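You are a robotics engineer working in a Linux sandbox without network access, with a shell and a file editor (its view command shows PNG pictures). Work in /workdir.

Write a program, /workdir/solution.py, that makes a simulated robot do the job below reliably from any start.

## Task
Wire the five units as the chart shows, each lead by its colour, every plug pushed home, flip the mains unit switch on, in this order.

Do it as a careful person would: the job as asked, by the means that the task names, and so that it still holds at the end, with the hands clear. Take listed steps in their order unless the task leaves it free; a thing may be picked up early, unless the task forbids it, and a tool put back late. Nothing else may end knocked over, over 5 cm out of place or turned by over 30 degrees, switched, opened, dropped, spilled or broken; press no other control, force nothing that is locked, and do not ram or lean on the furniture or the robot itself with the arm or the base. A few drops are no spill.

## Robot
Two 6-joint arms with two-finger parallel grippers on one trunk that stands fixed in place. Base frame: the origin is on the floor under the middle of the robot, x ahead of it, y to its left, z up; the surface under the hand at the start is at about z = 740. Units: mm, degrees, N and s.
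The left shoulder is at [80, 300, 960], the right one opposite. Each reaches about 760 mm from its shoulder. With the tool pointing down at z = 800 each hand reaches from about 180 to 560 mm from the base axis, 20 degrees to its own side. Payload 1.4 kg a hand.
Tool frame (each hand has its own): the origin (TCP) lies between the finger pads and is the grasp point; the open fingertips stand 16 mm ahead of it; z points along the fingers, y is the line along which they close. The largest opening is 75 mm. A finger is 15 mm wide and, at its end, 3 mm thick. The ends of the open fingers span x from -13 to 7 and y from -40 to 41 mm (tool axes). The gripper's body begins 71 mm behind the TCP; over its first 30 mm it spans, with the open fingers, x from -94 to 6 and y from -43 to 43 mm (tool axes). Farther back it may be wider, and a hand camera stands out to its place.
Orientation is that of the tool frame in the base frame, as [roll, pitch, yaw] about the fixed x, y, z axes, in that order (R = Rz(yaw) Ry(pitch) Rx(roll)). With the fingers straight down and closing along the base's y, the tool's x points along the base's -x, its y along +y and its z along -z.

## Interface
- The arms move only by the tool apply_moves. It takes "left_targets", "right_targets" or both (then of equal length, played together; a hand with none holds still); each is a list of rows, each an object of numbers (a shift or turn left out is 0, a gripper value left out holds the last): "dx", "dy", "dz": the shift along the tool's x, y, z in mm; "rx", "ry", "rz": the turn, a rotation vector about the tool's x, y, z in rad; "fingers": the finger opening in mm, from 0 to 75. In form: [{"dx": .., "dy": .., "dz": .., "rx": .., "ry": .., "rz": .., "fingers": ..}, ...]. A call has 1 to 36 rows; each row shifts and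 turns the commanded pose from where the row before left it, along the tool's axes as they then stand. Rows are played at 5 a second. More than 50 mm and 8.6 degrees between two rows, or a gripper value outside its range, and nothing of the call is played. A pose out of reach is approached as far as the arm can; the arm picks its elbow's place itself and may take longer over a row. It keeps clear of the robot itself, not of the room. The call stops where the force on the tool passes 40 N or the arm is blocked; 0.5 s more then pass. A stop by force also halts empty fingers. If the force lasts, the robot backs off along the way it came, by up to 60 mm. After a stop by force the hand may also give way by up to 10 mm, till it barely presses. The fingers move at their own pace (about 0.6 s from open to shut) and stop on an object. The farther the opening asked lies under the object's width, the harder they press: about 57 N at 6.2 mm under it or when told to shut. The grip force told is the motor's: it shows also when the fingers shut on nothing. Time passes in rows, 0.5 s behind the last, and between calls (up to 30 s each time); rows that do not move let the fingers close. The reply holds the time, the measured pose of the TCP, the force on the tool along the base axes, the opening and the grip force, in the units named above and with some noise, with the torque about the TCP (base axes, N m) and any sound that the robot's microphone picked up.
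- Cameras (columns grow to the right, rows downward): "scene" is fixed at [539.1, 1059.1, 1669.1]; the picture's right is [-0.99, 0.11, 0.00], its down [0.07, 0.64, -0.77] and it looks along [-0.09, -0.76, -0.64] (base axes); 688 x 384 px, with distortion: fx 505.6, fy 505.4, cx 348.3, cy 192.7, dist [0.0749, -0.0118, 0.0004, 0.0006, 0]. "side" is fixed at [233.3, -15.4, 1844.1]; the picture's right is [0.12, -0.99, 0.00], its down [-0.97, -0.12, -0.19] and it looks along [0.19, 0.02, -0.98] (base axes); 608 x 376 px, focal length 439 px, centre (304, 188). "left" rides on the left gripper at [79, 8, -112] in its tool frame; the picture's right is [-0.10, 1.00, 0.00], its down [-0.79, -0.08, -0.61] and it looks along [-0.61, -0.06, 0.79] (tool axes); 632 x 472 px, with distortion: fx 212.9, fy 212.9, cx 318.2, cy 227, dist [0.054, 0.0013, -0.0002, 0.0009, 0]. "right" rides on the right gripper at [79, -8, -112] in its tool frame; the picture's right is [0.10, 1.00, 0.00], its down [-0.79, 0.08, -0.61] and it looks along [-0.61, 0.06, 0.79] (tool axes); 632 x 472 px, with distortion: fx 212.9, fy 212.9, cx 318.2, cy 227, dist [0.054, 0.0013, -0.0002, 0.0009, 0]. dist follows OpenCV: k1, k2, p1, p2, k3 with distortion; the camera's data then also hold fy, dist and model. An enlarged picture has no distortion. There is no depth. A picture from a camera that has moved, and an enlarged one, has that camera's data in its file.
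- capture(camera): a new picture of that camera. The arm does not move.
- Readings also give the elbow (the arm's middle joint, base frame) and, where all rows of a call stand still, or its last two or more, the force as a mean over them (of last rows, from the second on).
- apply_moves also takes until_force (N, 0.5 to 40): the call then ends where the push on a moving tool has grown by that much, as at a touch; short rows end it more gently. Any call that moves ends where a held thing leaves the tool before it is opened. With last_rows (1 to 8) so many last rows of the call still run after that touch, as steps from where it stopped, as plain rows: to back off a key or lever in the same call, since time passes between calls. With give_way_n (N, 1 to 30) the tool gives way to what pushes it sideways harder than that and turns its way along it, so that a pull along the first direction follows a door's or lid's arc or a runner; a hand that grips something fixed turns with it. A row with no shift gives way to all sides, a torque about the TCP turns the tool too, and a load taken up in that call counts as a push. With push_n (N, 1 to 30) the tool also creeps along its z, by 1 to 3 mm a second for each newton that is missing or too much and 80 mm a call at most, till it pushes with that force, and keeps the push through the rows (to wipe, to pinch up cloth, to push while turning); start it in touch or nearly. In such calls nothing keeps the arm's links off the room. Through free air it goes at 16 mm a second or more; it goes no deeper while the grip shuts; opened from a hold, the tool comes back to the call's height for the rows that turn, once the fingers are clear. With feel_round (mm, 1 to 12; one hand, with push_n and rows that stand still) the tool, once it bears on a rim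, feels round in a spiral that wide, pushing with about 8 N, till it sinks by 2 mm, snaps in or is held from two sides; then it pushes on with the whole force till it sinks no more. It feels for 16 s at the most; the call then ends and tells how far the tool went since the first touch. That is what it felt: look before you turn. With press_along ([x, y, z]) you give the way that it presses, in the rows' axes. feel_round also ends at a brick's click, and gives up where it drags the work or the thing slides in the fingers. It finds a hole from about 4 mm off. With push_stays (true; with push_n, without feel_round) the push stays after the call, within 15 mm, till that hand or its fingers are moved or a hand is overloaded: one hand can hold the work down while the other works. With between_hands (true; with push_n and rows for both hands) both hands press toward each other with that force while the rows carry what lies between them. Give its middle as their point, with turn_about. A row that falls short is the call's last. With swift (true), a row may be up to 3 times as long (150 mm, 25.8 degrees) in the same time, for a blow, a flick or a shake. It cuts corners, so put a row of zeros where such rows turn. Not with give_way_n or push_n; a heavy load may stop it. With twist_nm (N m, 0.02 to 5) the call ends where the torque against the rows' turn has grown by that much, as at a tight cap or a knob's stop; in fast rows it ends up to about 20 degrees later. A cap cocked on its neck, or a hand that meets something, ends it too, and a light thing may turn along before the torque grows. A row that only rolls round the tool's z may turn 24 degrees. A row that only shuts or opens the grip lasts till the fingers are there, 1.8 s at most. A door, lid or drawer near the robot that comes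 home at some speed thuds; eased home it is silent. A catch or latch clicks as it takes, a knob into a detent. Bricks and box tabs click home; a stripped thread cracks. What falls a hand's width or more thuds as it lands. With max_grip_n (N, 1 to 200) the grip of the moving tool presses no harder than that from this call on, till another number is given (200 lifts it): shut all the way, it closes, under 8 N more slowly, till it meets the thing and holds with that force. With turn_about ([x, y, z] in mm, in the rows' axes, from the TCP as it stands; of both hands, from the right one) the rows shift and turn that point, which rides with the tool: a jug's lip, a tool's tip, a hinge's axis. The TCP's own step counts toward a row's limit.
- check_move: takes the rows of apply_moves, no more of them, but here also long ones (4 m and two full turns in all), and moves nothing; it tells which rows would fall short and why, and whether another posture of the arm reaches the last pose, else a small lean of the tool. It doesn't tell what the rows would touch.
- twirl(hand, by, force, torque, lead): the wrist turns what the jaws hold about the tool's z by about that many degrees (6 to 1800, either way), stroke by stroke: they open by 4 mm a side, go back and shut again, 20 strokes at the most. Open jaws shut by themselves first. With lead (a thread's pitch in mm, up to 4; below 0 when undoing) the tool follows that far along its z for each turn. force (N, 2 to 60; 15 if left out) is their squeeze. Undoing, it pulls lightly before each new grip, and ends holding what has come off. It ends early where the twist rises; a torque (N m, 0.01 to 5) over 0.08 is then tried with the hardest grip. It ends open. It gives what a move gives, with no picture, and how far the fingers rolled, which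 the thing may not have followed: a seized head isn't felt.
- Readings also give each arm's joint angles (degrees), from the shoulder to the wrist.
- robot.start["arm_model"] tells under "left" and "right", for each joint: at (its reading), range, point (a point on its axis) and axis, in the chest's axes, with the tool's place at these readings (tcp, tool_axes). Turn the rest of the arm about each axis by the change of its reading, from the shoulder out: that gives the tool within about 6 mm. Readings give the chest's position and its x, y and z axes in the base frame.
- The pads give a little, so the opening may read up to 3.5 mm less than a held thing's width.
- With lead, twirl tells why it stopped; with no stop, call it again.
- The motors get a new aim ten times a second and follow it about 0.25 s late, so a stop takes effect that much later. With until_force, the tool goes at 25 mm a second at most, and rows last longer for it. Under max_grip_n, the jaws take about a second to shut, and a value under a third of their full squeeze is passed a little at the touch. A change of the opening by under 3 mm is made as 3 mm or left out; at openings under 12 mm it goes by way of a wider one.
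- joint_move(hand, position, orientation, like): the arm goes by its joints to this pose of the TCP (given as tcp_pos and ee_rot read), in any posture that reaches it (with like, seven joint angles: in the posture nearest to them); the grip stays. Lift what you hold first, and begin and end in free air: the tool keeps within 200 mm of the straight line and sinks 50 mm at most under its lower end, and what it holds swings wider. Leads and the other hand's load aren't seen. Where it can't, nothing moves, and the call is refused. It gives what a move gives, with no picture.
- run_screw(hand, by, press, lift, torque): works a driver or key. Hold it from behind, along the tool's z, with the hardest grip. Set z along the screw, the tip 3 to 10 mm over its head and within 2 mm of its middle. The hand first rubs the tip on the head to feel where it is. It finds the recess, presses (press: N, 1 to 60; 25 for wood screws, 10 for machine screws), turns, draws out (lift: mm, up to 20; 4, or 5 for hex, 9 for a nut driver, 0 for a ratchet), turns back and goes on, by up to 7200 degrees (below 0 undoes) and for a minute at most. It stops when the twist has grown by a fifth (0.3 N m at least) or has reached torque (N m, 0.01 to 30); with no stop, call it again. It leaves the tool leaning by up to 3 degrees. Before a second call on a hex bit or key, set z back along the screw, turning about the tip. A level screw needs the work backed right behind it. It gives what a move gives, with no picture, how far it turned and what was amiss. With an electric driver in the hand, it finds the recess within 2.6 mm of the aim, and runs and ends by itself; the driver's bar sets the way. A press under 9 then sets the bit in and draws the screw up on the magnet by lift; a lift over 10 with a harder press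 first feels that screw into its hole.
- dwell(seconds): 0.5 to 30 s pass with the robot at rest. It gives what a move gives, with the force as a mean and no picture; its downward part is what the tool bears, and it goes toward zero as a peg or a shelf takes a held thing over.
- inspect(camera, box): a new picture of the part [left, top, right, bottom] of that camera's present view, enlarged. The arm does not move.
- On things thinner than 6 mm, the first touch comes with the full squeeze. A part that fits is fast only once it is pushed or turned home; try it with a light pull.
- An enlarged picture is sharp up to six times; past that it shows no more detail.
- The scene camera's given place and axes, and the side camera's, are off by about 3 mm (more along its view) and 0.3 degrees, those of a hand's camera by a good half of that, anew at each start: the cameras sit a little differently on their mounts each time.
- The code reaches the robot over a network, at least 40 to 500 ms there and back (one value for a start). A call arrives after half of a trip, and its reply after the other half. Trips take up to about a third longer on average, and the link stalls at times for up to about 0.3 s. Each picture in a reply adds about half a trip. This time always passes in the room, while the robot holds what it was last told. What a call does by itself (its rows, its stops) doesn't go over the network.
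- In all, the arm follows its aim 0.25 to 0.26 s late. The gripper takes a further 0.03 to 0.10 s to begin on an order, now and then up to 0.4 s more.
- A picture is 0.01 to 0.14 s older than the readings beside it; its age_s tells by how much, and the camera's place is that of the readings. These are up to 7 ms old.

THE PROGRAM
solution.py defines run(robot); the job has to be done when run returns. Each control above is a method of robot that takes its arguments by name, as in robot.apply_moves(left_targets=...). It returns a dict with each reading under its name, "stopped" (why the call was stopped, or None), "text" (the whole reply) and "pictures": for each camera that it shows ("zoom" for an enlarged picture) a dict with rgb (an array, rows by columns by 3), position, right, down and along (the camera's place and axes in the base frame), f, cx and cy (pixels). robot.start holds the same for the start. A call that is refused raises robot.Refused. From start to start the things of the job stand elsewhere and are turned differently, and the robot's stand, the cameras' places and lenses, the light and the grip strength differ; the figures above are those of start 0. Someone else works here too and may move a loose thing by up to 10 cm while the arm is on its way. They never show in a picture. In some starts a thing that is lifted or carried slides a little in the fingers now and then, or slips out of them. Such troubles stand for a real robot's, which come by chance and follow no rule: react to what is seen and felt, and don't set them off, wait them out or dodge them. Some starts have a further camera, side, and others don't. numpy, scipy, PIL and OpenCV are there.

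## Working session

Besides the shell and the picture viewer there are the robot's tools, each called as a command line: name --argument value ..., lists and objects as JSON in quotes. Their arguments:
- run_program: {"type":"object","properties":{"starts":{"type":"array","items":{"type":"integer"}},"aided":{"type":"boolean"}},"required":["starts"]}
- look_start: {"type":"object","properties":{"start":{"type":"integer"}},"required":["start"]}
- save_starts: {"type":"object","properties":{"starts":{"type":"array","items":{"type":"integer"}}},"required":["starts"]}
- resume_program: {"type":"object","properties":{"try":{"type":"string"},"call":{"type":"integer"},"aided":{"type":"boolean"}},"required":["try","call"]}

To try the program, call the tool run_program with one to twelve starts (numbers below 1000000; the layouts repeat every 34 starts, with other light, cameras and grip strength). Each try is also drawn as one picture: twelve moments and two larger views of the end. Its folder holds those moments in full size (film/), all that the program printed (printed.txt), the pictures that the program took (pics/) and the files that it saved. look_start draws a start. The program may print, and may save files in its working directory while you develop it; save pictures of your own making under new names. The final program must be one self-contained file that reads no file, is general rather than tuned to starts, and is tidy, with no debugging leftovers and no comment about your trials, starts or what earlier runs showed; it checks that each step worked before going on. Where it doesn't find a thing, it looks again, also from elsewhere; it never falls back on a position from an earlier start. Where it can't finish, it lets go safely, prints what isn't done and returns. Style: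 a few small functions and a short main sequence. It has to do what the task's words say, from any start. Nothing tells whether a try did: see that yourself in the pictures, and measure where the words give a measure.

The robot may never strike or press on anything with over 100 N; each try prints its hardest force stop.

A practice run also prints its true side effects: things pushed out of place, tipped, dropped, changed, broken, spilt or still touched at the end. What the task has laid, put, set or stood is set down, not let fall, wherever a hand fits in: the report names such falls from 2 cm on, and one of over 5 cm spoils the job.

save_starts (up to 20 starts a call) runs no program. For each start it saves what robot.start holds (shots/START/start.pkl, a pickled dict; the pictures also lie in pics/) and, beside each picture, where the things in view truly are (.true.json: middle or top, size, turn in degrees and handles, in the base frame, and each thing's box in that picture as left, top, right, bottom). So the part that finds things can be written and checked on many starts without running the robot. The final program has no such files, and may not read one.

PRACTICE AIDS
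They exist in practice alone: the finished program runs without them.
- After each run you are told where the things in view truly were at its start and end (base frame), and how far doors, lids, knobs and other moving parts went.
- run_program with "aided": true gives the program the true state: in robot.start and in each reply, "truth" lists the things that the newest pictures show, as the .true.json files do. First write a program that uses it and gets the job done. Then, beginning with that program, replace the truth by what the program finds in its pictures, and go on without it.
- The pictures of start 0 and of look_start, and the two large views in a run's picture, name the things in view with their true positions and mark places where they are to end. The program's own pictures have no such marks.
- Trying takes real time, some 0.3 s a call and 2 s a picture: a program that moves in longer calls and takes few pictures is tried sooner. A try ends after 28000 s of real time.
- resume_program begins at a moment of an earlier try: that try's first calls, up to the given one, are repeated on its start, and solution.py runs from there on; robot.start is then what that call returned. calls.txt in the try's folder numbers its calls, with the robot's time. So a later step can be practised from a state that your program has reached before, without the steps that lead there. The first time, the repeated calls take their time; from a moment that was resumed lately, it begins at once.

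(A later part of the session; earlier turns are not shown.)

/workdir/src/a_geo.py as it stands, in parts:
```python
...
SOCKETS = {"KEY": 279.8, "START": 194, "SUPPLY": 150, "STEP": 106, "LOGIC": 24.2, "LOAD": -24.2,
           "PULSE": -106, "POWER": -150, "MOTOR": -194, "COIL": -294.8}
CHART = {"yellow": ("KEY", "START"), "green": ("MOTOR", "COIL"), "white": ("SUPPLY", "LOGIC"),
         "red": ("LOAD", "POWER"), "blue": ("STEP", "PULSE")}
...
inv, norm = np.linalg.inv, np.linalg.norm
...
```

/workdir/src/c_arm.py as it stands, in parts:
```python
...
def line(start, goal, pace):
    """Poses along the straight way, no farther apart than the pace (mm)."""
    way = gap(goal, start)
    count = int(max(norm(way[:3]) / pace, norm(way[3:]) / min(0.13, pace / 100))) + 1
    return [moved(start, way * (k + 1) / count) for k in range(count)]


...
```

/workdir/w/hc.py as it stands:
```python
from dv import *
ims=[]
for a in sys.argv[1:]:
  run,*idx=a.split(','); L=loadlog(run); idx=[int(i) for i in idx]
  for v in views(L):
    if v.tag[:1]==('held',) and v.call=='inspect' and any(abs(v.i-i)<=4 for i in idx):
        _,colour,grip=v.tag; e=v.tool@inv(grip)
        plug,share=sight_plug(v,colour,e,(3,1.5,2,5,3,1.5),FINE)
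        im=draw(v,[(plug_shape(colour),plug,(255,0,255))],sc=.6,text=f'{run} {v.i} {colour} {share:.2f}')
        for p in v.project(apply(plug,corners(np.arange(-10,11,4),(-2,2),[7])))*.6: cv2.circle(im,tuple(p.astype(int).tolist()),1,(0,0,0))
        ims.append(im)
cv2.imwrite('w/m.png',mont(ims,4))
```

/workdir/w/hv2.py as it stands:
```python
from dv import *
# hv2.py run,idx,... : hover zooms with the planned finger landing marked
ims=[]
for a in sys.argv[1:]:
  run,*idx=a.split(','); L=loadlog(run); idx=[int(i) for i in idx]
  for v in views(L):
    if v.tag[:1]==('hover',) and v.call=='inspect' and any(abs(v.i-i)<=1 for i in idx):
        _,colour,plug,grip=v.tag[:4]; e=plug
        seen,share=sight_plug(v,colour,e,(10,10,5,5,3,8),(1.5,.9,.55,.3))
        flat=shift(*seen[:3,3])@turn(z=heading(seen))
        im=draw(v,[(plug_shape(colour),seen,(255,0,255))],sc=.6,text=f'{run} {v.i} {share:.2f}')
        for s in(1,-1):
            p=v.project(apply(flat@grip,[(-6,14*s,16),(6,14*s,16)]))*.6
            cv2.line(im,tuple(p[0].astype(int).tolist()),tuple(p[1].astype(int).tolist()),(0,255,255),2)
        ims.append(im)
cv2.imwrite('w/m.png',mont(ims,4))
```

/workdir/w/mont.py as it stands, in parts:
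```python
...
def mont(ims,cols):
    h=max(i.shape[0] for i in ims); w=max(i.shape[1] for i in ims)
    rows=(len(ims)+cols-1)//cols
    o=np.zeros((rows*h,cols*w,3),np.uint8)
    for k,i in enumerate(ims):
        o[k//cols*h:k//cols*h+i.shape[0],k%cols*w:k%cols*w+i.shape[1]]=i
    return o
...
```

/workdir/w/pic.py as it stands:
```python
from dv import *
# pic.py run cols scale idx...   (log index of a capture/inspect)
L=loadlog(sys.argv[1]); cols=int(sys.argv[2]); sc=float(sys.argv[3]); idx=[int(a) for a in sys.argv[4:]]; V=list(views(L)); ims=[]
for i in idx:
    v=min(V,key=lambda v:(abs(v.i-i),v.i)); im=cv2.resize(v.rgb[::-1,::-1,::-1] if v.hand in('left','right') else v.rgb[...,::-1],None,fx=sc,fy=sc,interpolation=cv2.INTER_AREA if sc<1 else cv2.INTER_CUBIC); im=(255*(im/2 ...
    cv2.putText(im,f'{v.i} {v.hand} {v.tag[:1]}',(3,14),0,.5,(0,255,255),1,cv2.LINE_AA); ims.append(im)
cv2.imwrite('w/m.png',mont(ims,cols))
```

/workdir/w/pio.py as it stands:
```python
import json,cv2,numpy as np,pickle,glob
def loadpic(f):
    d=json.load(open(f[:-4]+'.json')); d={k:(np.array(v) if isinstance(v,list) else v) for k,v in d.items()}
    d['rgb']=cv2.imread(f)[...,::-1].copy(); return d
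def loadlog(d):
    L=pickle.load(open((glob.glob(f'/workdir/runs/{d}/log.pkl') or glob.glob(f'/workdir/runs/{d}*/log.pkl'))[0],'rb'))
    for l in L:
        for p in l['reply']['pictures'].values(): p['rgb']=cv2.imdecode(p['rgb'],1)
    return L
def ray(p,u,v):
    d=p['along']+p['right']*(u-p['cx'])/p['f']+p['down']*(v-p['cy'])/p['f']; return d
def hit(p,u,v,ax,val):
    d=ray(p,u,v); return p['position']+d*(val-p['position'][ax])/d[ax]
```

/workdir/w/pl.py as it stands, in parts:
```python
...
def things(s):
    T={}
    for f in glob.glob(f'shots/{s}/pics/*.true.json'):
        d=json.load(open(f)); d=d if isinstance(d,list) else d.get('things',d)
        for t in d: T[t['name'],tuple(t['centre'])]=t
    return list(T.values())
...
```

run_program --starts '[4,8,9,12,13,15,16,17]' --aided true

```text
start 4: the program ran to its end; ended at 833 s after 488 calls; force stops 0; side effects: none; picture: runs/019_start4/film.png
truly, at the start (base frame, mm): yellow lead middle [433.0, 225.0, 744.0]; yellow plug middle [417.0, 337.0, 747.0], turned 8.0 degrees; yellow plug middle [449.0, 112.0, 747.0], turned -172.0 degrees; green lead middle [462.0, -105.0, 744.0]; green plug middle [445.0, 25.0, 747.0], turned 7.0 degrees; green plug middle [478.0, -235.0, 747.0], turned -173.0 degrees; white lead middle [358.0, 162.0, 743.0]; white plug middle [345.0, 296.0, 747.0], turned 5.0 degrees; white plug middle [371.0, 28.0, 747.0], turned -175.0 degrees; red lead middle [426.0, -242.0, 743.0]; red plug middle [405.0, -109.0, 747.0], turned 9.0 degrees; red plug middle [447.0, -375.0, 747.0], turned -171.0 degrees; blue lead middle [287.0, 70.0, 743.0]; blue plug middle [290.0, 248.0, 747.0], turned -1.0 degrees; blue plug middle [284.0, -108.0, 747.0],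 turned 179.0 degrees; mains unit switch middle [573.0, 49.0, 828.0], slid to 0.0 (shut 0.0, open 18.0)
truly, at the end (base frame, mm): yellow lead middle [456.0, 267.0, 774.0]; yellow plug middle [517.0, 320.0, 780.0], turned -90.0 degrees; yellow plug middle [517.0, 234.0, 780.0], turned -90.0 degrees; green lead middle [450.0, -198.0, 771.0]; green plug middle [525.0, -154.0, 780.0], turned -90.0 degrees; green plug middle [524.0, -255.0, 780.0], turned -90.0 degrees; white lead middle [448.0, 118.0, 769.0]; white plug middle [515.0, 190.0, 780.0], turned -90.0 degrees; white plug middle [514.0, 64.0, 779.0], turned -90.0 degrees; red lead middle [446.0, -41.0, 768.0]; red plug middle [514.0, 16.0, 779.0], turned -90.0 degrees; red plug middle [514.0, -110.0, 780.0], turned -90.0 degrees; blue lead middle [437.0, 31.0, 770.0]; blue plug middle [516.0, 146.0, 781.0], turned -90.0 degrees; blue plug middle [516.0, -66.0, 780.0], turned -91.0 degrees; mains unit switch middle [573.0, 31.0, 828.0], slid to 18.0 (shut 0.0, open 18.0)
truly, parts that move: mains unit switch slides from 0 (shut) to 18 (open) mm: 0 at the start, 0 to 18 on the way, 18 at the end
All plugs are home and the switch is on.
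real 935

start 8: the program ran to its end; ended at 997 s after 533 calls; force stops 0; side effects: none; picture: runs/019_start8/film.png
truly, at the start (base frame, mm): yellow lead middle [417.0, 218.0, 744.0]; yellow plug middle [433.0, 330.0, 747.0], turned -9.0 degrees; yellow plug middle [405.0, 105.0, 747.0], turned 175.0 degrees; green lead middle [410.0, -164.0, 750.0]; green plug middle [431.0, -36.0, 747.0], turned -9.0 degrees; green plug middle [390.0, -294.0, 747.0], turned 171.0 degrees; white lead middle [322.0, 249.0, 743.0]; white plug middle [332.0, 384.0, 747.0], turned -4.0 degrees; white plug middle [312.0, 115.0, 747.0], turned 176.0 degrees; red lead middle [276.0, -116.0, 743.0]; red plug middle [229.0, 10.0, 747.0], turned 21.0 degrees; red plug middle [324.0, -243.0, 747.0], turned -159.0 degrees; blue lead middle [387.0, 54.0, 743.0]; blue plug middle [363.0, 231.0, 747.0], turned 8.0 degrees; blue plug middle [411.0, -122.0, 747.0], turned -172.0 degrees; mains unit switch middle [523.0, 49.0, 828.0], slid to 0.0 (shut 0.0, open 18.0)
truly, at the end (base frame, mm): yellow lead middle [405.0, 270.0, 770.0]; yellow plug middle [467.0, 320.0, 780.0], turned -90.0 degrees; yellow plug middle [467.0, 234.0, 780.0], turned -90.0 degrees; green lead middle [400.0, -199.0, 778.0]; green plug middle [475.0, -154.0, 780.0], turned -90.0 degrees; green plug middle [475.0, -255.0, 780.0], turned -90.0 degrees; white lead middle [396.0, 121.0, 768.0]; white plug middle [464.0, 190.0, 780.0], turned -90.0 degrees; white plug middle [465.0, 64.0, 779.0], turned -89.0 degrees; red lead middle [397.0, -54.0, 779.0]; red plug middle [465.0, 16.0, 780.0], turned 90.0 degrees; red plug middle [465.0, -110.0, 780.0], turned 90.0 degrees; blue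 lead middle [387.0, 32.0, 768.0]; blue plug middle [466.0, 146.0, 780.0], turned -90.0 degrees; blue plug middle [466.0, -66.0, 780.0], turned -91.0 degrees; mains unit switch middle [523.0, 31.0, 828.0], slid to 18.0 (shut 0.0, open 18.0)
truly, parts that move: mains unit switch slides from 0 (shut) to 18 (open) mm: 0 at the start, 0 to 18 on the way, 18 at the end
All plugs are home and the switch is on.
real 1131

start 9: the program ran to its end; ended at 765 s after 467 calls; force stops 0; side effects: none; picture: runs/019_start9/film.png
truly, at the start (base frame, mm): yellow lead middle [465.0, 189.0, 744.0]; yellow plug middle [460.0, 303.0, 747.0], turned 3.0 degrees; yellow plug middle [470.0, 76.0, 747.0], turned -177.0 degrees; green lead middle [443.0, -148.0, 744.0]; green plug middle [444.0, -18.0, 747.0], turned 0.0 degrees; green plug middle [443.0, -279.0, 747.0], turned 180.0 degrees; white lead middle [380.0, 171.0, 743.0]; white plug middle [360.0, 304.0, 747.0], turned 8.0 degrees; white plug middle [399.0, 37.0, 747.0], turned -172.0 degrees; red lead middle [277.0, -65.0, 743.0]; red plug middle [243.0, 65.0, 747.0], turned 16.0 degrees; red plug middle [317.0, -194.0, 747.0], turned -164.0 degrees; blue lead middle [276.0, 114.0, 743.0]; blue plug middle [257.0, 291.0, 747.0], turned 6.0 degrees; blue plug middle [295.0, -63.0, 747.0], turned -174.0 degrees; mains unit switch middle [573.0, 49.0, 828.0], slid to 0.0 (shut 0.0, open 18.0)
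truly, at the end (base frame, mm): yellow lead middle [456.0, 266.0, 774.0]; yellow plug middle [517.0, 320.0, 780.0], turned -90.0 degrees; yellow plug middle [517.0, 234.0, 780.0], turned -90.0 degrees; green lead middle [450.0, -198.0, 772.0]; green plug middle [525.0, -154.0, 780.0], turned -90.0 degrees; green plug middle [525.0, -255.0, 780.0], turned -90.0 degrees; white lead middle [449.0, 118.0, 769.0]; white plug middle [515.0, 190.0, 780.0], turned -91.0 degrees; white plug middle [515.0, 64.0, 780.0], turned -90.0 degrees; red lead middle [445.0, -41.0, 770.0]; red plug middle [515.0, 16.0, 780.0], turned -90.0 degrees; red plug middle [514.0, -110.0, 780.0], turned -90.0 degrees; blue lead middle [437.0, 32.0, 770.0]; blue plug middle [516.0, 146.0, 781.0], turned -90.0 degrees; blue plug middle [516.0, -66.0, 780.0], turned -90.0 degrees; mains unit switch middle [573.0, 31.0, 828.0], slid to 18.0 (shut 0.0, open 18.0)
truly, parts that move: mains unit switch slides from 0 (shut) to 18 (open) mm: 0 at the start, 0 to 18 on the way, 18 at the end
All plugs are home and the switch is on.
real 847

start 12: the program ran to its end; ended at 766 s after 459 calls; force stops 0; side effects: none; picture: runs/019_start12/film.png
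truly, at the start (base frame, mm): yellow lead middle [409.0, 177.0, 744.0]; yellow plug middle [426.0, 289.0, 747.0], turned -9.0 degrees; yellow plug middle [392.0, 65.0, 747.0], turned 171.0 degrees; green lead middle [427.0, -184.0, 744.0]; green plug middle [420.0, -53.0, 747.0], turned 3.0 degrees; green plug middle [433.0, -315.0, 747.0], turned -177.0 degrees; white lead middle [336.0, 168.0, 743.0]; white plug middle [323.0, 302.0, 747.0], turned 6.0 degrees; white plug middle [350.0, 34.0, 747.0], turned -174.0 degrees; red lead middle [351.0, -187.0, 743.0]; red plug middle [342.0, -53.0, 747.0], turned 4.0 degrees; red plug middle [360.0, -321.0, 747.0], turned -176.0 degrees; blue lead middle [298.0, 49.0, 743.0]; blue plug middle [298.0, 227.0, 747.0], turned 0.0 degrees; blue plug middle [297.0, -129.0, 747.0], turned 180.0 degrees; mains unit switch middle [523.0, 49.0, 828.0], slid to 0.0 (shut 0.0, open 18.0)
truly, at the end (base frame, mm): yellow lead middle [404.0, 270.0, 772.0]; yellow plug middle [466.0, 320.0, 780.0], turned -90.0 degrees; yellow plug middle [466.0, 234.0, 780.0], turned -90.0 degrees; green lead middle [400.0, -198.0, 773.0]; green plug middle [474.0, -154.0, 780.0], turned -89.0 degrees; green plug middle [475.0, -255.0, 780.0], turned -90.0 degrees; white lead middle [396.0, 127.0, 774.0]; white plug middle [465.0, 190.0, 781.0], turned 92.0 degrees; white plug middle [465.0, 64.0, 780.0], turned 91.0 degrees; red lead middle [396.0, -41.0, 769.0]; red plug middle [465.0, 16.0, 780.0], turned -90.0 degrees; red plug middle [465.0, -110.0, 780.0], turned -90.0 degrees; blue lead middle [384.0, 33.0, 776.0]; blue plug middle [465.0, 146.0, 780.0], turned -89.0 degrees; blue plug middle [466.0, -66.0, 780.0], turned -91.0 degrees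; mains unit switch middle [523.0, 31.0, 828.0], slid to 18.0 (shut 0.0, open 18.0)
truly, parts that move: mains unit switch slides from 0 (shut) to 18 (open) mm: 0 at the start, 0 to 18 on the way, 18 at the end
All plugs are home and the switch is on.
real 906

start 13: the program ran to its end; ended at 1081 s after 579 calls; force stops 0; side effects: none; picture: runs/019_start13/film.png
truly, at the start (base frame, mm): yellow lead middle [385.0, 164.0, 744.0]; yellow plug middle [380.0, 277.0, 747.0], turned 3.0 degrees; yellow plug middle [390.0, 50.0, 747.0], turned -177.0 degrees; green lead middle [429.0, -245.0, 744.0]; green plug middle [436.0, -115.0, 747.0], turned -3.0 degrees; green plug middle [423.0, -376.0, 747.0], turned 177.0 degrees; white lead middle [389.0, 228.0, 749.0]; white plug middle [344.0, 353.0, 747.0], turned 19.0 degrees; white plug middle [430.0, 98.0, 747.0], turned -161.0 degrees; red lead middle [236.0, -170.0, 743.0]; red plug middle [213.0, -37.0, 747.0], turned 10.0 degrees; red plug middle [258.0, -302.0, 747.0], turned -170.0 degrees; blue lead middle [284.0, 15.0, 743.0]; blue plug middle [266.0, 193.0, 747.0], turned 6.0 degrees; blue plug middle [301.0, -162.0, 747.0], turned -174.0 degrees; mains unit switch middle [523.0, -1.0, 828.0], slid to 0.0 (shut 0.0, open 18.0)
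truly, at the end (base frame, mm): yellow lead middle [404.0, 221.0, 771.0]; yellow plug middle [467.0, 270.0, 780.0], turned -90.0 degrees; yellow plug middle [467.0, 184.0, 780.0], turned -90.0 degrees; green lead middle [400.0, -248.0, 772.0]; green plug middle [473.0, -204.0, 780.0], turned -90.0 degrees; green plug middle [475.0, -305.0, 780.0], turned -90.0 degrees; white lead middle [417.0, 68.0, 774.0]; white plug middle [464.0, 140.0, 780.0], turned -91.0 degrees; white plug middle [464.0, 14.0, 780.0], turned -89.0 degrees; red lead middle [395.0, -91.0, 774.0]; red plug middle [464.0, -34.0, 781.0], turned -88.0 degrees; red plug middle [465.0, -160.0, 780.0], turned -90.0 degrees; blue lead middle [386.0, -14.0, 764.0]; blue plug middle [466.0, 96.0, 780.0], turned -89.0 degrees; blue plug middle [466.0, -116.0, 780.0], turned -90.0 degrees; mains unit switch middle [523.0, -19.0, 828.0], slid to 18.0 (shut 0.0, open 18.0)
truly, parts that move: mains unit switch slides from 0 (shut) to 18 (open) mm: 0 at the start, 0 to 18 on the way, 18 at the end
white lead: no plug where one was seen
All plugs are home and the switch is on.
real 1267

start 15: the program ran to its end; ended at 892 s after 541 calls; force stops 0; side effects: none; picture: runs/019_start15/film.png
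truly, at the start (base frame, mm): yellow lead middle [372.0, 219.0, 744.0]; yellow plug middle [374.0, 332.0, 747.0], turned -1.0 degrees; yellow plug middle [371.0, 105.0, 747.0], turned 179.0 degrees; green lead middle [416.0, -117.0, 744.0]; green plug middle [407.0, 13.0, 747.0], turned 4.0 degrees; green plug middle [426.0, -248.0, 747.0], turned -176.0 degrees; white lead middle [314.0, 166.0, 743.0]; white plug middle [332.0, 299.0, 747.0], turned -8.0 degrees; white plug middle [295.0, 33.0, 747.0], turned 172.0 degrees; red lead middle [310.0, -191.0, 743.0]; red plug middle [340.0, -60.0, 747.0], turned -13.0 degrees; red plug middle [280.0, -322.0, 747.0], turned 167.0 degrees; blue lead middle [255.0, 85.0, 743.0]; blue plug middle [279.0, 262.0, 747.0], turned -8.0 degrees; blue plug middle [230.0, -91.0, 747.0], turned 172.0 degrees; mains unit switch middle [523.0, 49.0, 828.0], slid to 0.0 (shut 0.0, open 18.0)
truly, at the end (base frame, mm): yellow lead middle [404.0, 271.0, 772.0]; yellow plug middle [467.0, 320.0, 780.0], turned -90.0 degrees; yellow plug middle [467.0, 234.0, 780.0], turned -89.0 degrees; green lead middle [401.0, -201.0, 769.0]; green plug middle [475.0, -154.0, 780.0], turned -90.0 degrees; green plug middle [475.0, -255.0, 780.0], turned -90.0 degrees; white lead middle [435.0, 137.0, 794.0]; white plug middle [465.0, 190.0, 780.0], turned 90.0 degrees; white plug middle [464.0, 64.0, 780.0], turned 89.0 degrees; red lead middle [396.0, -47.0, 775.0]; red plug middle [465.0, 16.0, 780.0], turned 165.0 degrees; red plug middle [465.0, -110.0, 780.0], turned 119.0 degrees; blue lead middle [386.0, 34.0, 763.0]; blue plug middle [466.0, 145.0, 780.0], turned -88.0 degrees; blue plug middle [466.0, -66.0, 780.0], turned -91.0 degrees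; mains unit switch middle [523.0, 31.0, 828.0], slid to 18.0 (shut 0.0, open 18.0)
truly, parts that move: mains unit switch slides from 0 (shut) to 18 (open) mm: 0 at the start, 0 to 18 on the way, 18 at the end
All plugs are home and the switch is on.
real 1188

start 16: the program ran to its end; ended at 1158 s after 673 calls; force stops 0; side effects: none; picture: runs/019_start16/film.png
truly, at the start (base frame, mm): yellow lead middle [452.0, 214.0, 744.0]; yellow plug middle [450.0, 328.0, 747.0], turned 1.0 degrees; yellow plug middle [454.0, 100.0, 747.0], turned -179.0 degrees; green lead middle [458.0, -136.0, 744.0]; green plug middle [451.0, -5.0, 747.0], turned 3.0 degrees; green plug middle [465.0, -267.0, 747.0], turned -177.0 degrees; white lead middle [366.0, 225.0, 743.0]; white plug middle [364.0, 359.0, 747.0], turned 1.0 degrees; white plug middle [368.0, 90.0, 747.0], turned -179.0 degrees; red lead middle [393.0, -221.0, 743.0]; red plug middle [364.0, -89.0, 747.0], turned 13.0 degrees; red plug middle [422.0, -352.0, 747.0], turned -167.0 degrees; blue lead middle [302.0, -25.0, 743.0]; blue plug middle [332.0, 151.0, 747.0], turned -10.0 degrees; blue plug middle [272.0, -201.0, 747.0], turned 170.0 degrees; mains unit switch middle [573.0, 49.0, 828.0], slid to 0.0 (shut 0.0, open 18.0)
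truly, at the end (base frame, mm): yellow lead middle [456.0, 267.0, 773.0]; yellow plug middle [517.0, 320.0, 780.0], turned -90.0 degrees; yellow plug middle [517.0, 234.0, 780.0], turned -90.0 degrees; green lead middle [451.0, -198.0, 771.0]; green plug middle [524.0, -154.0, 780.0], turned -90.0 degrees; green plug middle [525.0, -255.0, 780.0], turned -90.0 degrees; white lead middle [455.0, 115.0, 770.0]; white plug middle [515.0, 190.0, 780.0], turned -90.0 degrees; white plug middle [514.0, 64.0, 780.0], turned -90.0 degrees; red lead middle [446.0, -40.0, 768.0]; red plug middle [515.0, 16.0, 780.0], turned -90.0 degrees; red plug middle [515.0, -110.0, 780.0], turned -90.0 degrees; blue lead middle [436.0, 33.0, 769.0]; blue plug middle [516.0, 146.0, 780.0], turned -90.0 degrees; blue plug middle [516.0, -66.0, 780.0], turned -91.0 degrees; mains unit switch middle [573.0, 31.0, 828.0], slid to 18.0 (shut 0.0, open 18.0)
truly, parts that move: mains unit switch slides from 0 (shut) to 18 (open) mm: 0 at the start, 0 to 18 on the way, 18 at the end
green lead: the fingers hold another plug
green lead: the fingers hold another plug
white lead: the plug lies the other way round
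white lead: the plug lies the other way round
white lead: the plug lies the other way round
white lead: the plug lies the other way round
white lead: the plug lies the other way round
All plugs are home and the switch is on.
real 1312

start 17: the program ran to its end; ended at 1767 s after 1127 calls; force stops 0; side effects: none; picture: runs/019_start17/film.png
truly, at the start (base frame, mm): yellow lead middle [445.0, 256.0, 744.0]; yellow plug middle [478.0, 364.0, 747.0], turned -17.0 degrees; yellow plug middle [412.0, 147.0, 747.0], turned 163.0 degrees; green lead middle [418.0, -63.0, 744.0]; green plug middle [418.0, 68.0, 747.0], turned 0.0 degrees; green plug middle [419.0, -194.0, 747.0], turned -180.0 degrees; white lead middle [410.0, 112.0, 749.0]; white plug middle [385.0, 246.0, 747.0], turned 13.0 degrees; white plug middle [447.0, -16.0, 747.0], turned -167.0 degrees; red lead middle [328.0, -98.0, 743.0]; red plug middle [365.0, 31.0, 747.0], turned -12.0 degrees; red plug middle [274.0, -220.0, 747.0], turned 153.0 degrees; blue lead middle [327.0, -44.0, 744.0]; blue plug middle [323.0, 135.0, 747.0], turned -1.0 degrees; blue plug middle [341.0, -221.0, 747.0], turned -174.0 degrees; mains unit switch middle [573.0, 49.0, 828.0], slid to 0.0 (shut 0.0, open 18.0)
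truly, at the end (base frame, mm): yellow lead middle [453.0, 271.0, 772.0]; yellow plug middle [517.0, 320.0, 780.0], turned -90.0 degrees; yellow plug middle [516.0, 234.0, 780.0], turned -91.0 degrees; green lead middle [475.0, -175.0, 780.0]; green plug middle [525.0, -154.0, 780.0], turned -91.0 degrees; green plug middle [524.0, -255.0, 780.0], turned -91.0 degrees; white lead middle [445.0, 122.0, 771.0]; white plug middle [513.0, 190.0, 780.0], turned -89.0 degrees; white plug middle [515.0, 64.0, 780.0], turned -92.0 degrees; red lead middle [447.0, -35.0, 775.0]; red plug middle [514.0, 15.0, 780.0], turned -88.0 degrees; red plug middle [514.0, -109.0, 779.0], turned -92.0 degrees; blue lead middle [442.0, -37.0, 770.0]; blue plug middle [398.0, 91.0, 750.0], turned -41.0 degrees; blue plug middle [516.0, -67.0, 780.0], turned -88.0 degrees; mains unit switch middle [573.0, 49.0, 828.0], slid to 0.0 (shut 0.0, open 18.0)
truly, parts that move: mains unit switch slides from 0 (shut) to 18 (open) mm: 0 at the start, 0 to 0 on the way, 0 at the end
yellow lead: the fingers hold another plug
white lead: the plug lies the other way round
yellow lead: the fingers hold another plug
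green lead: the fingers hold another plug
green lead: the fingers hold another plug
blue lead: the fingers hold another plug
blue lead: the fingers hold another plug
white lead: the plug lies the other way round
blue lead: the fingers hold another plug
blue lead: the fingers hold another plug
blue lead: the plug was held back on its way
blue lead: the plug lies the other way round
blue lead: no plug where one was seen
blue lead: the plug lies the other way round
blue lead: no plug where one was seen
white lead: the plug lies the other way round
blue lead: no plug where one was seen
white lead: the plug was held back on its way
blue lead: the plug lies the other way round
blue lead: the plug lies the other way round
blue lead: the plug was held back on its way
Not done: no plug is home in STEP, and the switch is left off.
real 2370
```

```bash
cd /workdir && python3 w/sum.py 019_start16 019_start17 | sed -E 's/ f\.[0-9]+\/\.[0-9]+//g; s/ L1\.0//g' | cut -c1-260
```

```text
## /019_start16
14 y START/l (450,104|-90) g0,-40,0: h0.87 h0.85 w13.0 H0.81 1.5 3.9 7.2 10.1 p16:13.9* HOME
50 y KEY/l (412,384|80) g0,-40,0: h0.97 h0.92 w13.2 H0.77 1.8 4.8 9.6 15.4* HOME
85 g COIL/r (460,-258|-80) g0,-40,0: h0.95 h0.99 w13.2 H0.79 2.8 7.8 11.9 16.3 p16:18.8 p19:20.5 p22:23.9 p25:30.9* HOME
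124 g MOTOR/r (408,-74|90) g0,-40,0: h0.93 h0.93 w13.2 H0.8 <green lead: the fingers hold another plug>
147 g MOTOR/r (410,-76|90) g0,-40,0: h0.92 L0.99 h0.94 w13.5 H0.85 <green lead: the fingers hold another plug>
170 r POWER/r (418,-356|-80) g0,-40,0: h0.95 h0.94 w13.2 H0.86 SLID 1.7 3.9 5.4 7.3 p16:10.9* HOME
207 r LOAD/r (328,34|100) g0,-40,0: h0.96 h0.95 w13.2 H0.74 2.4 5.0 7.9 12.0* HOME
243 w LOGIC/l (366,84|-90) g0,-40,0: h0.94 L0.39 h0.91 w13.2 H0.77 2.8 4.8 7.2 11.8* HOME
279 w SUPPLY/l (340,234|110) g0,18,0 MOVE: h1.0 L0.99 h1.0 w13.0
302 w SUPPLY/l (364,174|50) g0,-40,0: h0.77 L0.07 <white lead: the plug lies the other way round>
317 w SUPPLY/l (364,174|-130) g0,18,0 MOVE: h0.97 L0.27 h0.98 w13.0
340 w SUPPLY/l (328,204|120) g0,0,180 MOVE: h0.98pin <white lead: the plug lies the other way round>
355 w SUPPLY/l (328,204|-56) g0,-40,0: h0.81 L0.0 <white lead: the plug lies the other way round>
370 w SUPPLY/l (328,204|125) g-28,0,178 MOVE: h1.0 L0.59pin h0.99 w13.2
392 w SUPPLY/l (388,232|80) g0,-40,0: h0.93 L0.0 <white lead: the plug lies the other way round>
407 w SUPPLY/l (388,232|-95) g0,-40,0: h0.87 L0.0 <white lead: the plug lies the other way round>
422 w SUPPLY/l (388,232|86) g0,18,0 MOVE: h1.0 L0.89 h1.0 w13.2
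445 w SUPPLY/l (356,208|60) g0,-40,0: h0.92 L0.47 h0.92 w14.0 H0.78 2.2 2.5 4.2 5.4 p16:7.6 p19:9.7* HOME
481 g MOTOR/r (412,-74|90) g0,-20,0 MOVE: h0.94 h0.96 w13.2
504 g MOTOR/r (410,-104|50) g0,-40,0: h0.99 h0.97 w13.5 H0.85 2.1 6.4 12.0 18.9 p16:21.0 p19:22.2 p22:25.1 p25:30.4* HOME
541 b PULSE/l (268,-196|-100) g0,-40,0: h0.92 h1.0 w14.0 H0.87 -0.0 -0.2 0.1 0.4 MISS -0.2 -0.1 -0.2 0.2 MISS 2.4 3.5 6.7 8.2 p16:12.8* HOME
602 b STEP/r (330,186|90) g0,-40,0 MOVE: h0.97 h1.0 w14.0
625 b STEP/l (410,144|40) g0,-40,0: h0.92 h0.9 w14.0 H0.92 2.8 5.1 7.0 11.4* HOME knob 0.84 11.3 9.1 w10.8 s6:1.0 s10:12.5 s14:17.2 s18:17.1 knob 0.87 11.3 -8.9 <All plugs are home and the switch is on.> <real 1312>
## /019_start17
14 y KEY/l (480,360|70) g0,-40,0: h0.99 h0.93 w13.0 H0.83 <yellow lead: the fingers hold another plug>
36 w LOGIC/l (442,-20|-80) g0,-40,0: h0.88 L0.02 <white lead: the plug lies the other way round>
52 y KEY/l (480,360|70) g0,-40,0: h1.0 h0.93 w13.0 H0.83 <yellow lead: the fingers hold another plug>
74 r LOAD/r (360,28|80) g0,-40,0: h0.91 h0.91 w12.7 H0.81 3.1 3.5 5.1 6.6 p16:7.4 p19:11.0* HOME
112 r POWER/l (300,-128|-130) g0,-20,0 MOVE: h0.89 L0.94 h0.99 w12.9
136 r POWER/r (364,-120|-40) g0,-40,0: h0.86 h0.95 w12.9 H0.73 3.9 6.3 8.8 13.2* HOME
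170 g COIL/r (410,-190|-90) g0,0,0 MOVE: h0.96 h1.0 w12.9
192 g COIL/r (400,-248|-30) g0,-40,0: h0.87 L0.99 h1.0 w12.9 H0.9 2.3 7.8 11.5 18.5 p16:21.6 p19:25.8 p22:30.1* HOME
228 g MOTOR/r (388,-82|100) g0,-40,0: h0.93 L0.89 h0.93 w13.0 H0.67 <green lead: the fingers hold another plug>
250 g MOTOR/r (384,-80|100) g0,-40,0: h0.97 L0.99 h0.94 w12.7 H0.73 <green lead: the fingers hold another plug>
272 g MOTOR/r (386,-78|100) g0,-40,0 MOVE: h0.96 L0.97 h0.92 w12.9
296 g MOTOR/r (420,-134|30) g0,-40,0: h0.9 L0.96 h0.93 w13.7 H0.74 2.3 6.9 12.7 18.2 p16:23.0 p19:27.3 p22:30.9* HOME
332 b PULSE/r (404,-224|-120) g0,0,180 MOVE: h0.71 L0.0pin h0.8 w13.9
354 b PULSE/r (368,-206|-70) g0,-40,0: h0.64 L0.75 h1.0 w14.0 H0.79 SLID 0.8 1.0 1.2 1.3 MISS 1.3 4.4 8.1 10.3 p16:14.1* HOME
402 b STEP/r (410,10|120) g0,-20,0 MOVE: h0.93 h0.95 w14.0
426 b STEP/r (312,-54|140) g0,-20,0 MOVE: h0.94 h0.87 w14.1
451 b STEP/r (338,-4|80) g0,-20,0 MOVE: h0.87 L0.75 h0.97 w14.4
474 b STEP/l (356,16|50) g0,-40,0: h0.93 L0.44 h0.92 w14.0 H0.77 <blue lead: the fingers hold another plug>
497 b STEP/l (356,16|50) g0,-40,0: h0.94 L0.45 h0.97 w14.0 H0.71 <blue lead: the fingers hold another plug>
520 w LOGIC/l (446,-20|-70) g0,-40,0: h0.87 L0.03 <white lead: the plug lies the other way round>
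536 b STEP/l (356,16|50) g0,18,0 MOVE: h0.88 L0.54 h0.88 w14.1
558 b STEP/r (338,2|80) g0,-20,0 MOVE: h0.91 L0.5 h0.97 w14.0
581 b STEP/l (356,36|50) g0,-40,0: h0.92 L0.31 h0.92 w14.1 H0.62 <blue lead: the fingers hold another plug>
604 b STEP/l (356,36|50) g0,-40,0: h0.93 L0.38 h0.95 w14.1 H0.86 <blue lead: the fingers hold another plug>
627 b STEP/r (356,36|50) g14,0,0 MOVE: h0.85 L0.5 h0.77 w14.3
650 b STEP/r (312,-38|90) g0,-20,0 MOVE: h0.96 L0.49 h0.98 w14.0
673 b STEP/l (372,32|40) g0,-40,0: h0.98 L0.25 h0.95 w14.1 H0.78 SNAG [-18. 46. SNAG [-11. 49. <blue lead: the plug was held back on its way>
705 b STEP/l (420,64|0) g0,-40,0: h0.78 L0.0 <blue lead: the plug lies the other way round>
721 b STEP/r (420,64|173) g-60,20,-164 MOVE: h0.88 L0.04pin h0.93 w14.1
746 b STEP/l (436,90|70) g0,-20,0 MOVE: h0.45 <blue lead: no plug where one was seen>
762 b STEP/r (492,16|80) g-14,-20,2 MOVE LEAD: h0.7 L0.0 <blue lead: the plug lies the other way round>
778 b STEP/r (492,16|-91) g-31,21,-174 MOVE LEAD: h0.59 <blue lead: no plug where one was seen>
794 y KEY/l (476,358|70) g0,-40,0 MOVE: h0.99 h0.95 w13.0
816 y KEY/l (464,364|30) g0,-40,0: h1.0 h0.97 w13.2 H0.85 1.5 4.4 8.4 10.5 p16:11.6 p19:14.3* HOME
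851 y START/l (392,164|-90) g0,-40,0: h0.95 h0.98 w13.2 H0.86 1.4 4.0 5.8 9.7 p16:11.1 p19:11.7 p22:13.9* HOME
889 w SUPPLY/l (338,220|120) g0,0,180 MOVE: h0.96pin <white lead: the plug lies the other way round>
904 b STEP/l (430,76|-100) g0,-40,0 MOVE: h0.42 <blue lead: no plug where one was seen>
920 w SUPPLY/l (338,220|-54) g0,0,0 MOVE: h0.96 h0.92 w13.0
941 w LOGIC/l (454,-24|-70) g14,-20,-2 MOVE: h0.98 L0.6 h1.0 w13.3 SNAG [-21. 27. SNAG [-32. 51. <white lead: the plug was held back on its way>
973 w SUPPLY/l (338,162|80) g0,18,0 MOVE: h1.0 h1.0 w13.3
995 w SUPPLY/l (386,170|30) g0,-40,0: h0.86 L0.36 h0.96 w12.9 H0.78 SLID 2.1 3.2 4.7 6.1 p16:6.9 p19:7.4 p22:9.7* HOME
1031 w LOGIC/l (332,12|-110) g0,-40,0: h0.91 L0.51 h0.95 w13.4 H0.77 1.1 3.4 6.2 10.5* HOME
1068 b STEP/r (364,66|80) g0,-40,0 MOVE: h0.6 L0.0 <blue lead: the plug lies the other way round>
1084 b STEP/l (364,66|-103) g0,18,0 MOVE: h0.65 L0.0 <blue lead: the plug lies the other way round>
1100 b STEP/l (364,66|77) g-14,0,0 MOVE: h0.64 L0.55 h0.59 w14.1 SNAG [-31. 36. SNAG [-36. 46. <blue lead: the plug was held back on its way> <Not done: no plug is home in STEP, and the switch is left off.> <real 2370>
```

```bash
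cd /workdir && python3 w/hc.py 019_start17,22,236,482,590 019_start16,132 >/dev/null; cp w/m.png w/m1.png; python3 w/hv2.py 019_start17,39,477,523,708,892,1071 019_start16,305,343,358,395; python3 -c "
import cv2,numpy as np
a=cv2.imread('w/m1.png');b=cv2.imread('w/m.png');cv2.imwrite('w/m.png',np.vstack([a,b]))"
```

```text
(no output)
```

View /workdir/w/m.png

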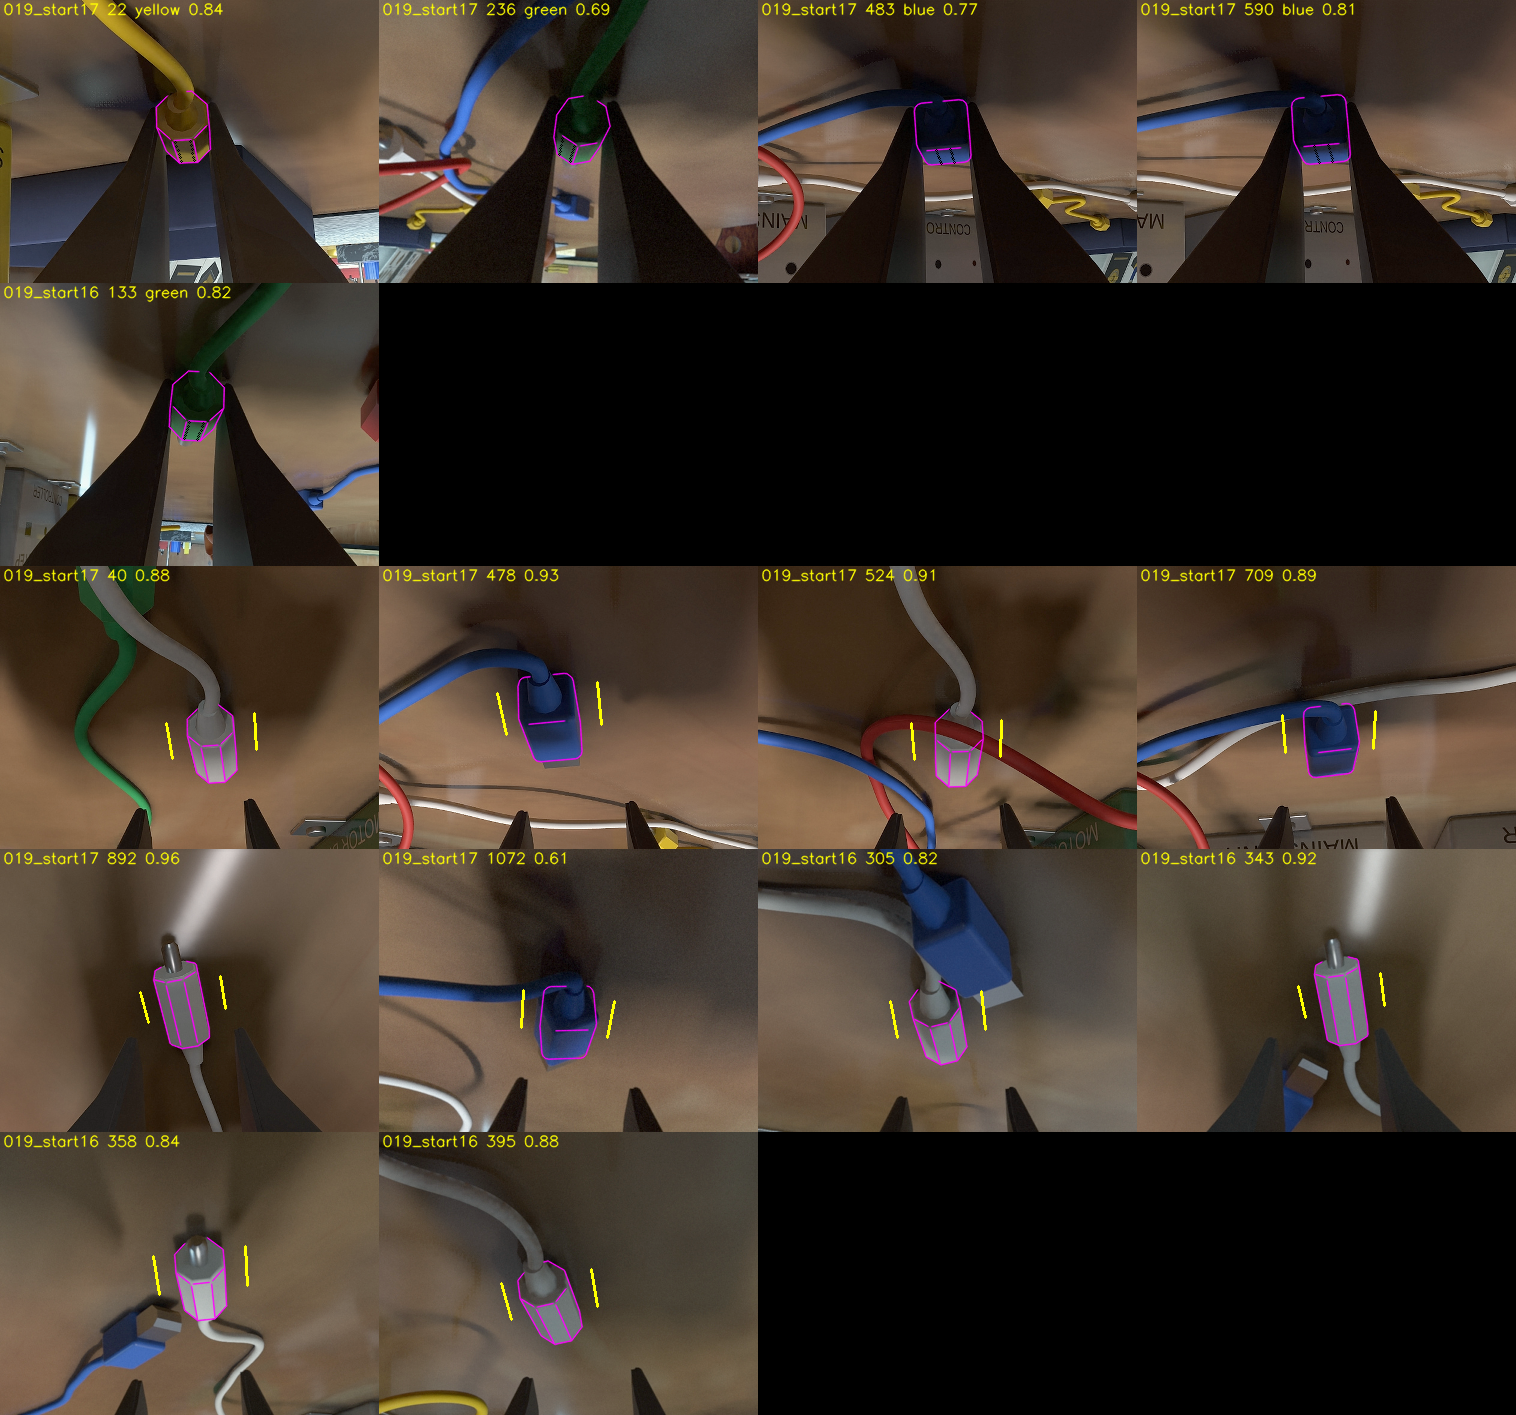

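```bash
cd /workdir && grep -E " == " runs/019_start17/notes.txt | sed -n '11,22p' | cut -c1-150; grep -l "other way" runs/01[2-7]*/printed.txt; python3 w/pic.py 019_start17 3 .8 7 13 168 331 401 425 450 704 1099
```

```text
272 t423 == green [386. -78.] 100 MOTOR right [  0. -40.   0.] (array([ 432.72, -160.83]), 0, '')
296 t461 == green [ 420. -134.] 30 MOTOR right [  0. -40.   0.] 
332 t526 == blue [ 404. -224.] -120 PULSE right [  0.     0.   180.01] (array([ 374.68, -152.85]), -40, '')
354 t561 == blue [ 368. -206.] -70 PULSE right [  0. -40.   0.] 
402 t646 == blue [410.  10.] 120 STEP right [  0. -20.   0.] (array([439.39,  99.1 ]), 0, '')
426 t684 == blue [312. -54.] 140 STEP right [  0. -20.   0.] (array([349.39, -14.  ]), 0, '')
451 t724 == blue [338.  -4.] 80 STEP right [  0. -20.   0.] (array([349.39,  59.1 ]), 0, '')
474 t759 == blue [356.  16.] 50 STEP left [  0. -40.   0.] 
497 t790 == blue [356.  16.] 50 STEP left [  0. -40.   0.] 
520 t821 == white [446. -20.] -70 LOGIC left [  0. -40.   0.] 
536 t841 == blue [356.  16.] 50 STEP left [ 0. 18.  0.] (array([349.39,  59.1 ]), 0, '')
558 t874 == blue [338.   2.] 80 STEP right [  0. -20.   0.] (array([349.39,  59.1 ]), 0, '')
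```

View /workdir/w/m.png

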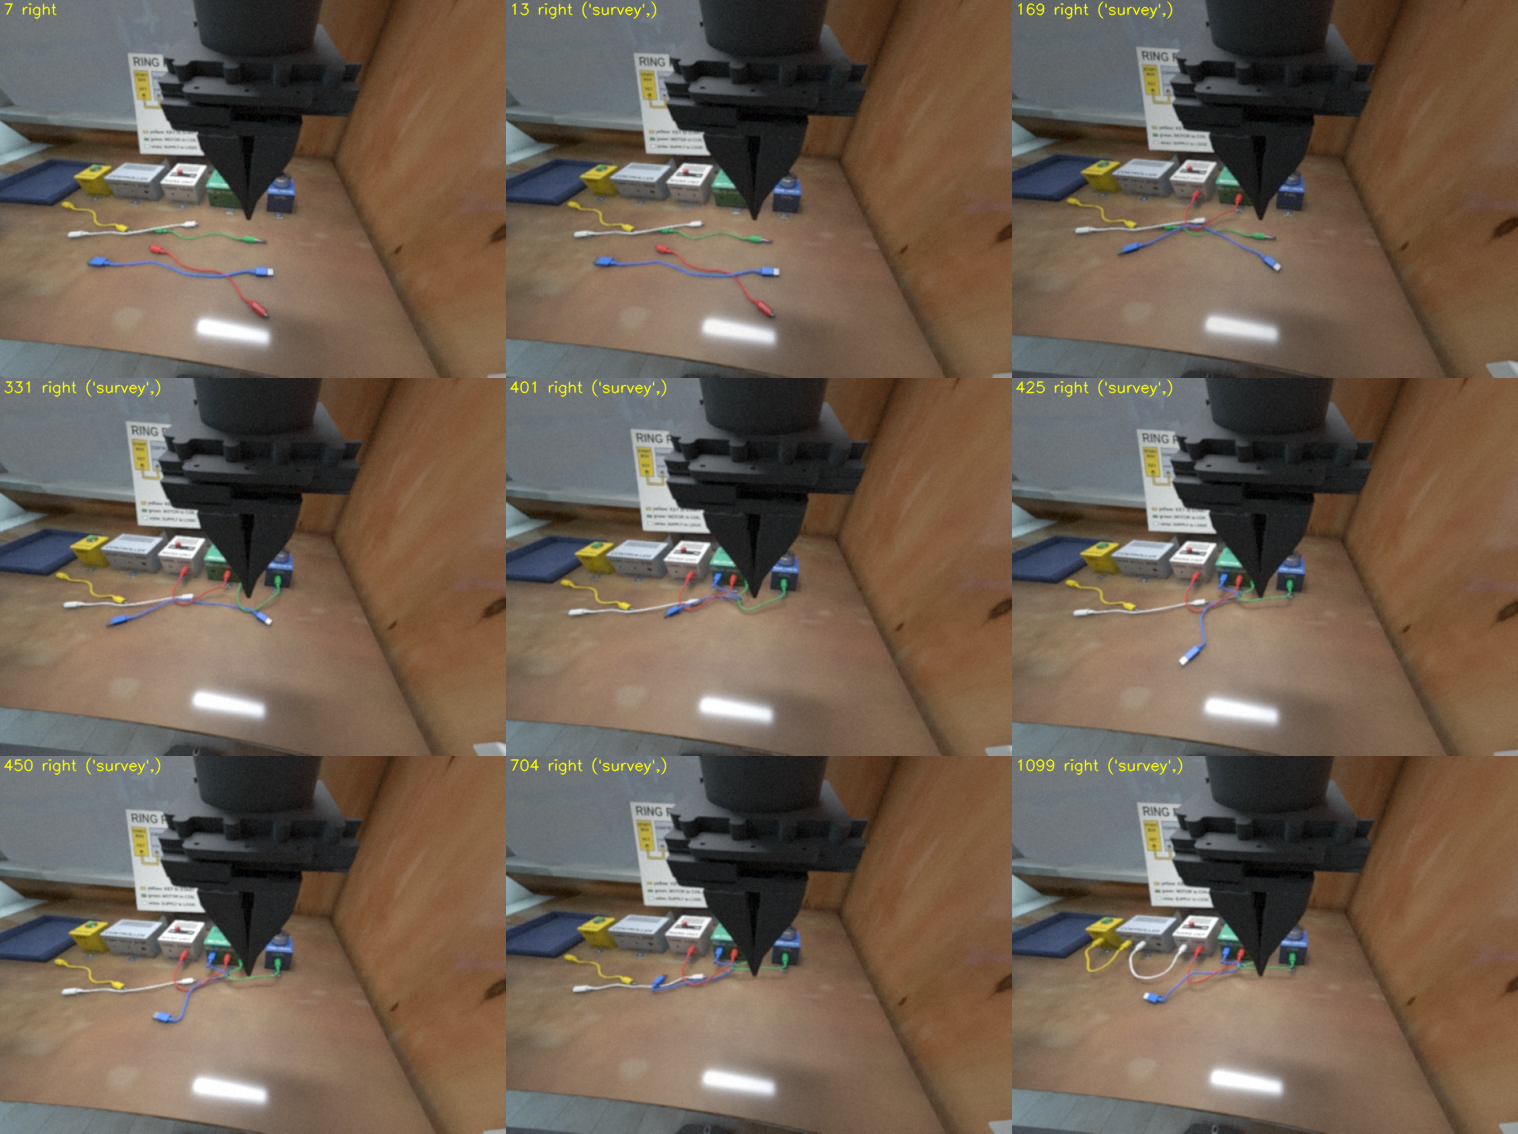

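```bash
cd /workdir && cat > w/cx.py <<'E'
from dv import *
from pl import things
col={'yellow':(0,220,255),'green':(0,200,0),'white':(230,230,230),'red':(0,0,255),'blue':(255,120,0)}
ims=[]
for s in range(34):
    T=things(s); im=np.zeros((125,290,3),np.uint8)+40
    px=lambda p:(int(145-p[1]/3.2),int((560-p[0])/3.2))
    sw=[t for t in T if 'switch' in t['name']]; o=np.array(sw[0]['centre'][:2])-(45,8.5) if sw else None
    if sw:
        for c,pair in CHART.items():
            for n in pair: cv2.circle(im,px(o+(0,SOCKETS[n])),3,col[c],-1)
    for t in sorted([t for t in T if t['name'].endswith(' lead')],key=lambda t:t['centre'][2]):
        c=t['name'].split()[0]; P=[u['centre'] for u in T if u['name']==c+' plug']
        if len(P)>=2:
            a=P[0]; b=max(P,key=lambda p:norm(np.subtract(p,a)))
            cv2.line(im,px(a),px(b),(40,40,40),5); cv2.line(im,px(a),px(b),col[c],2,cv2.LINE_AA)
    cv2.putText(im,str(s),(3,120),0,.5,(0,255,255),1,cv2.LINE_AA); im[-1]=im[:,-1]=128; ims.append(im)
cv2.imwrite('w/m.png',mont(ims,5))
E
python3 w/cx.py
```

```text
(no output)
```

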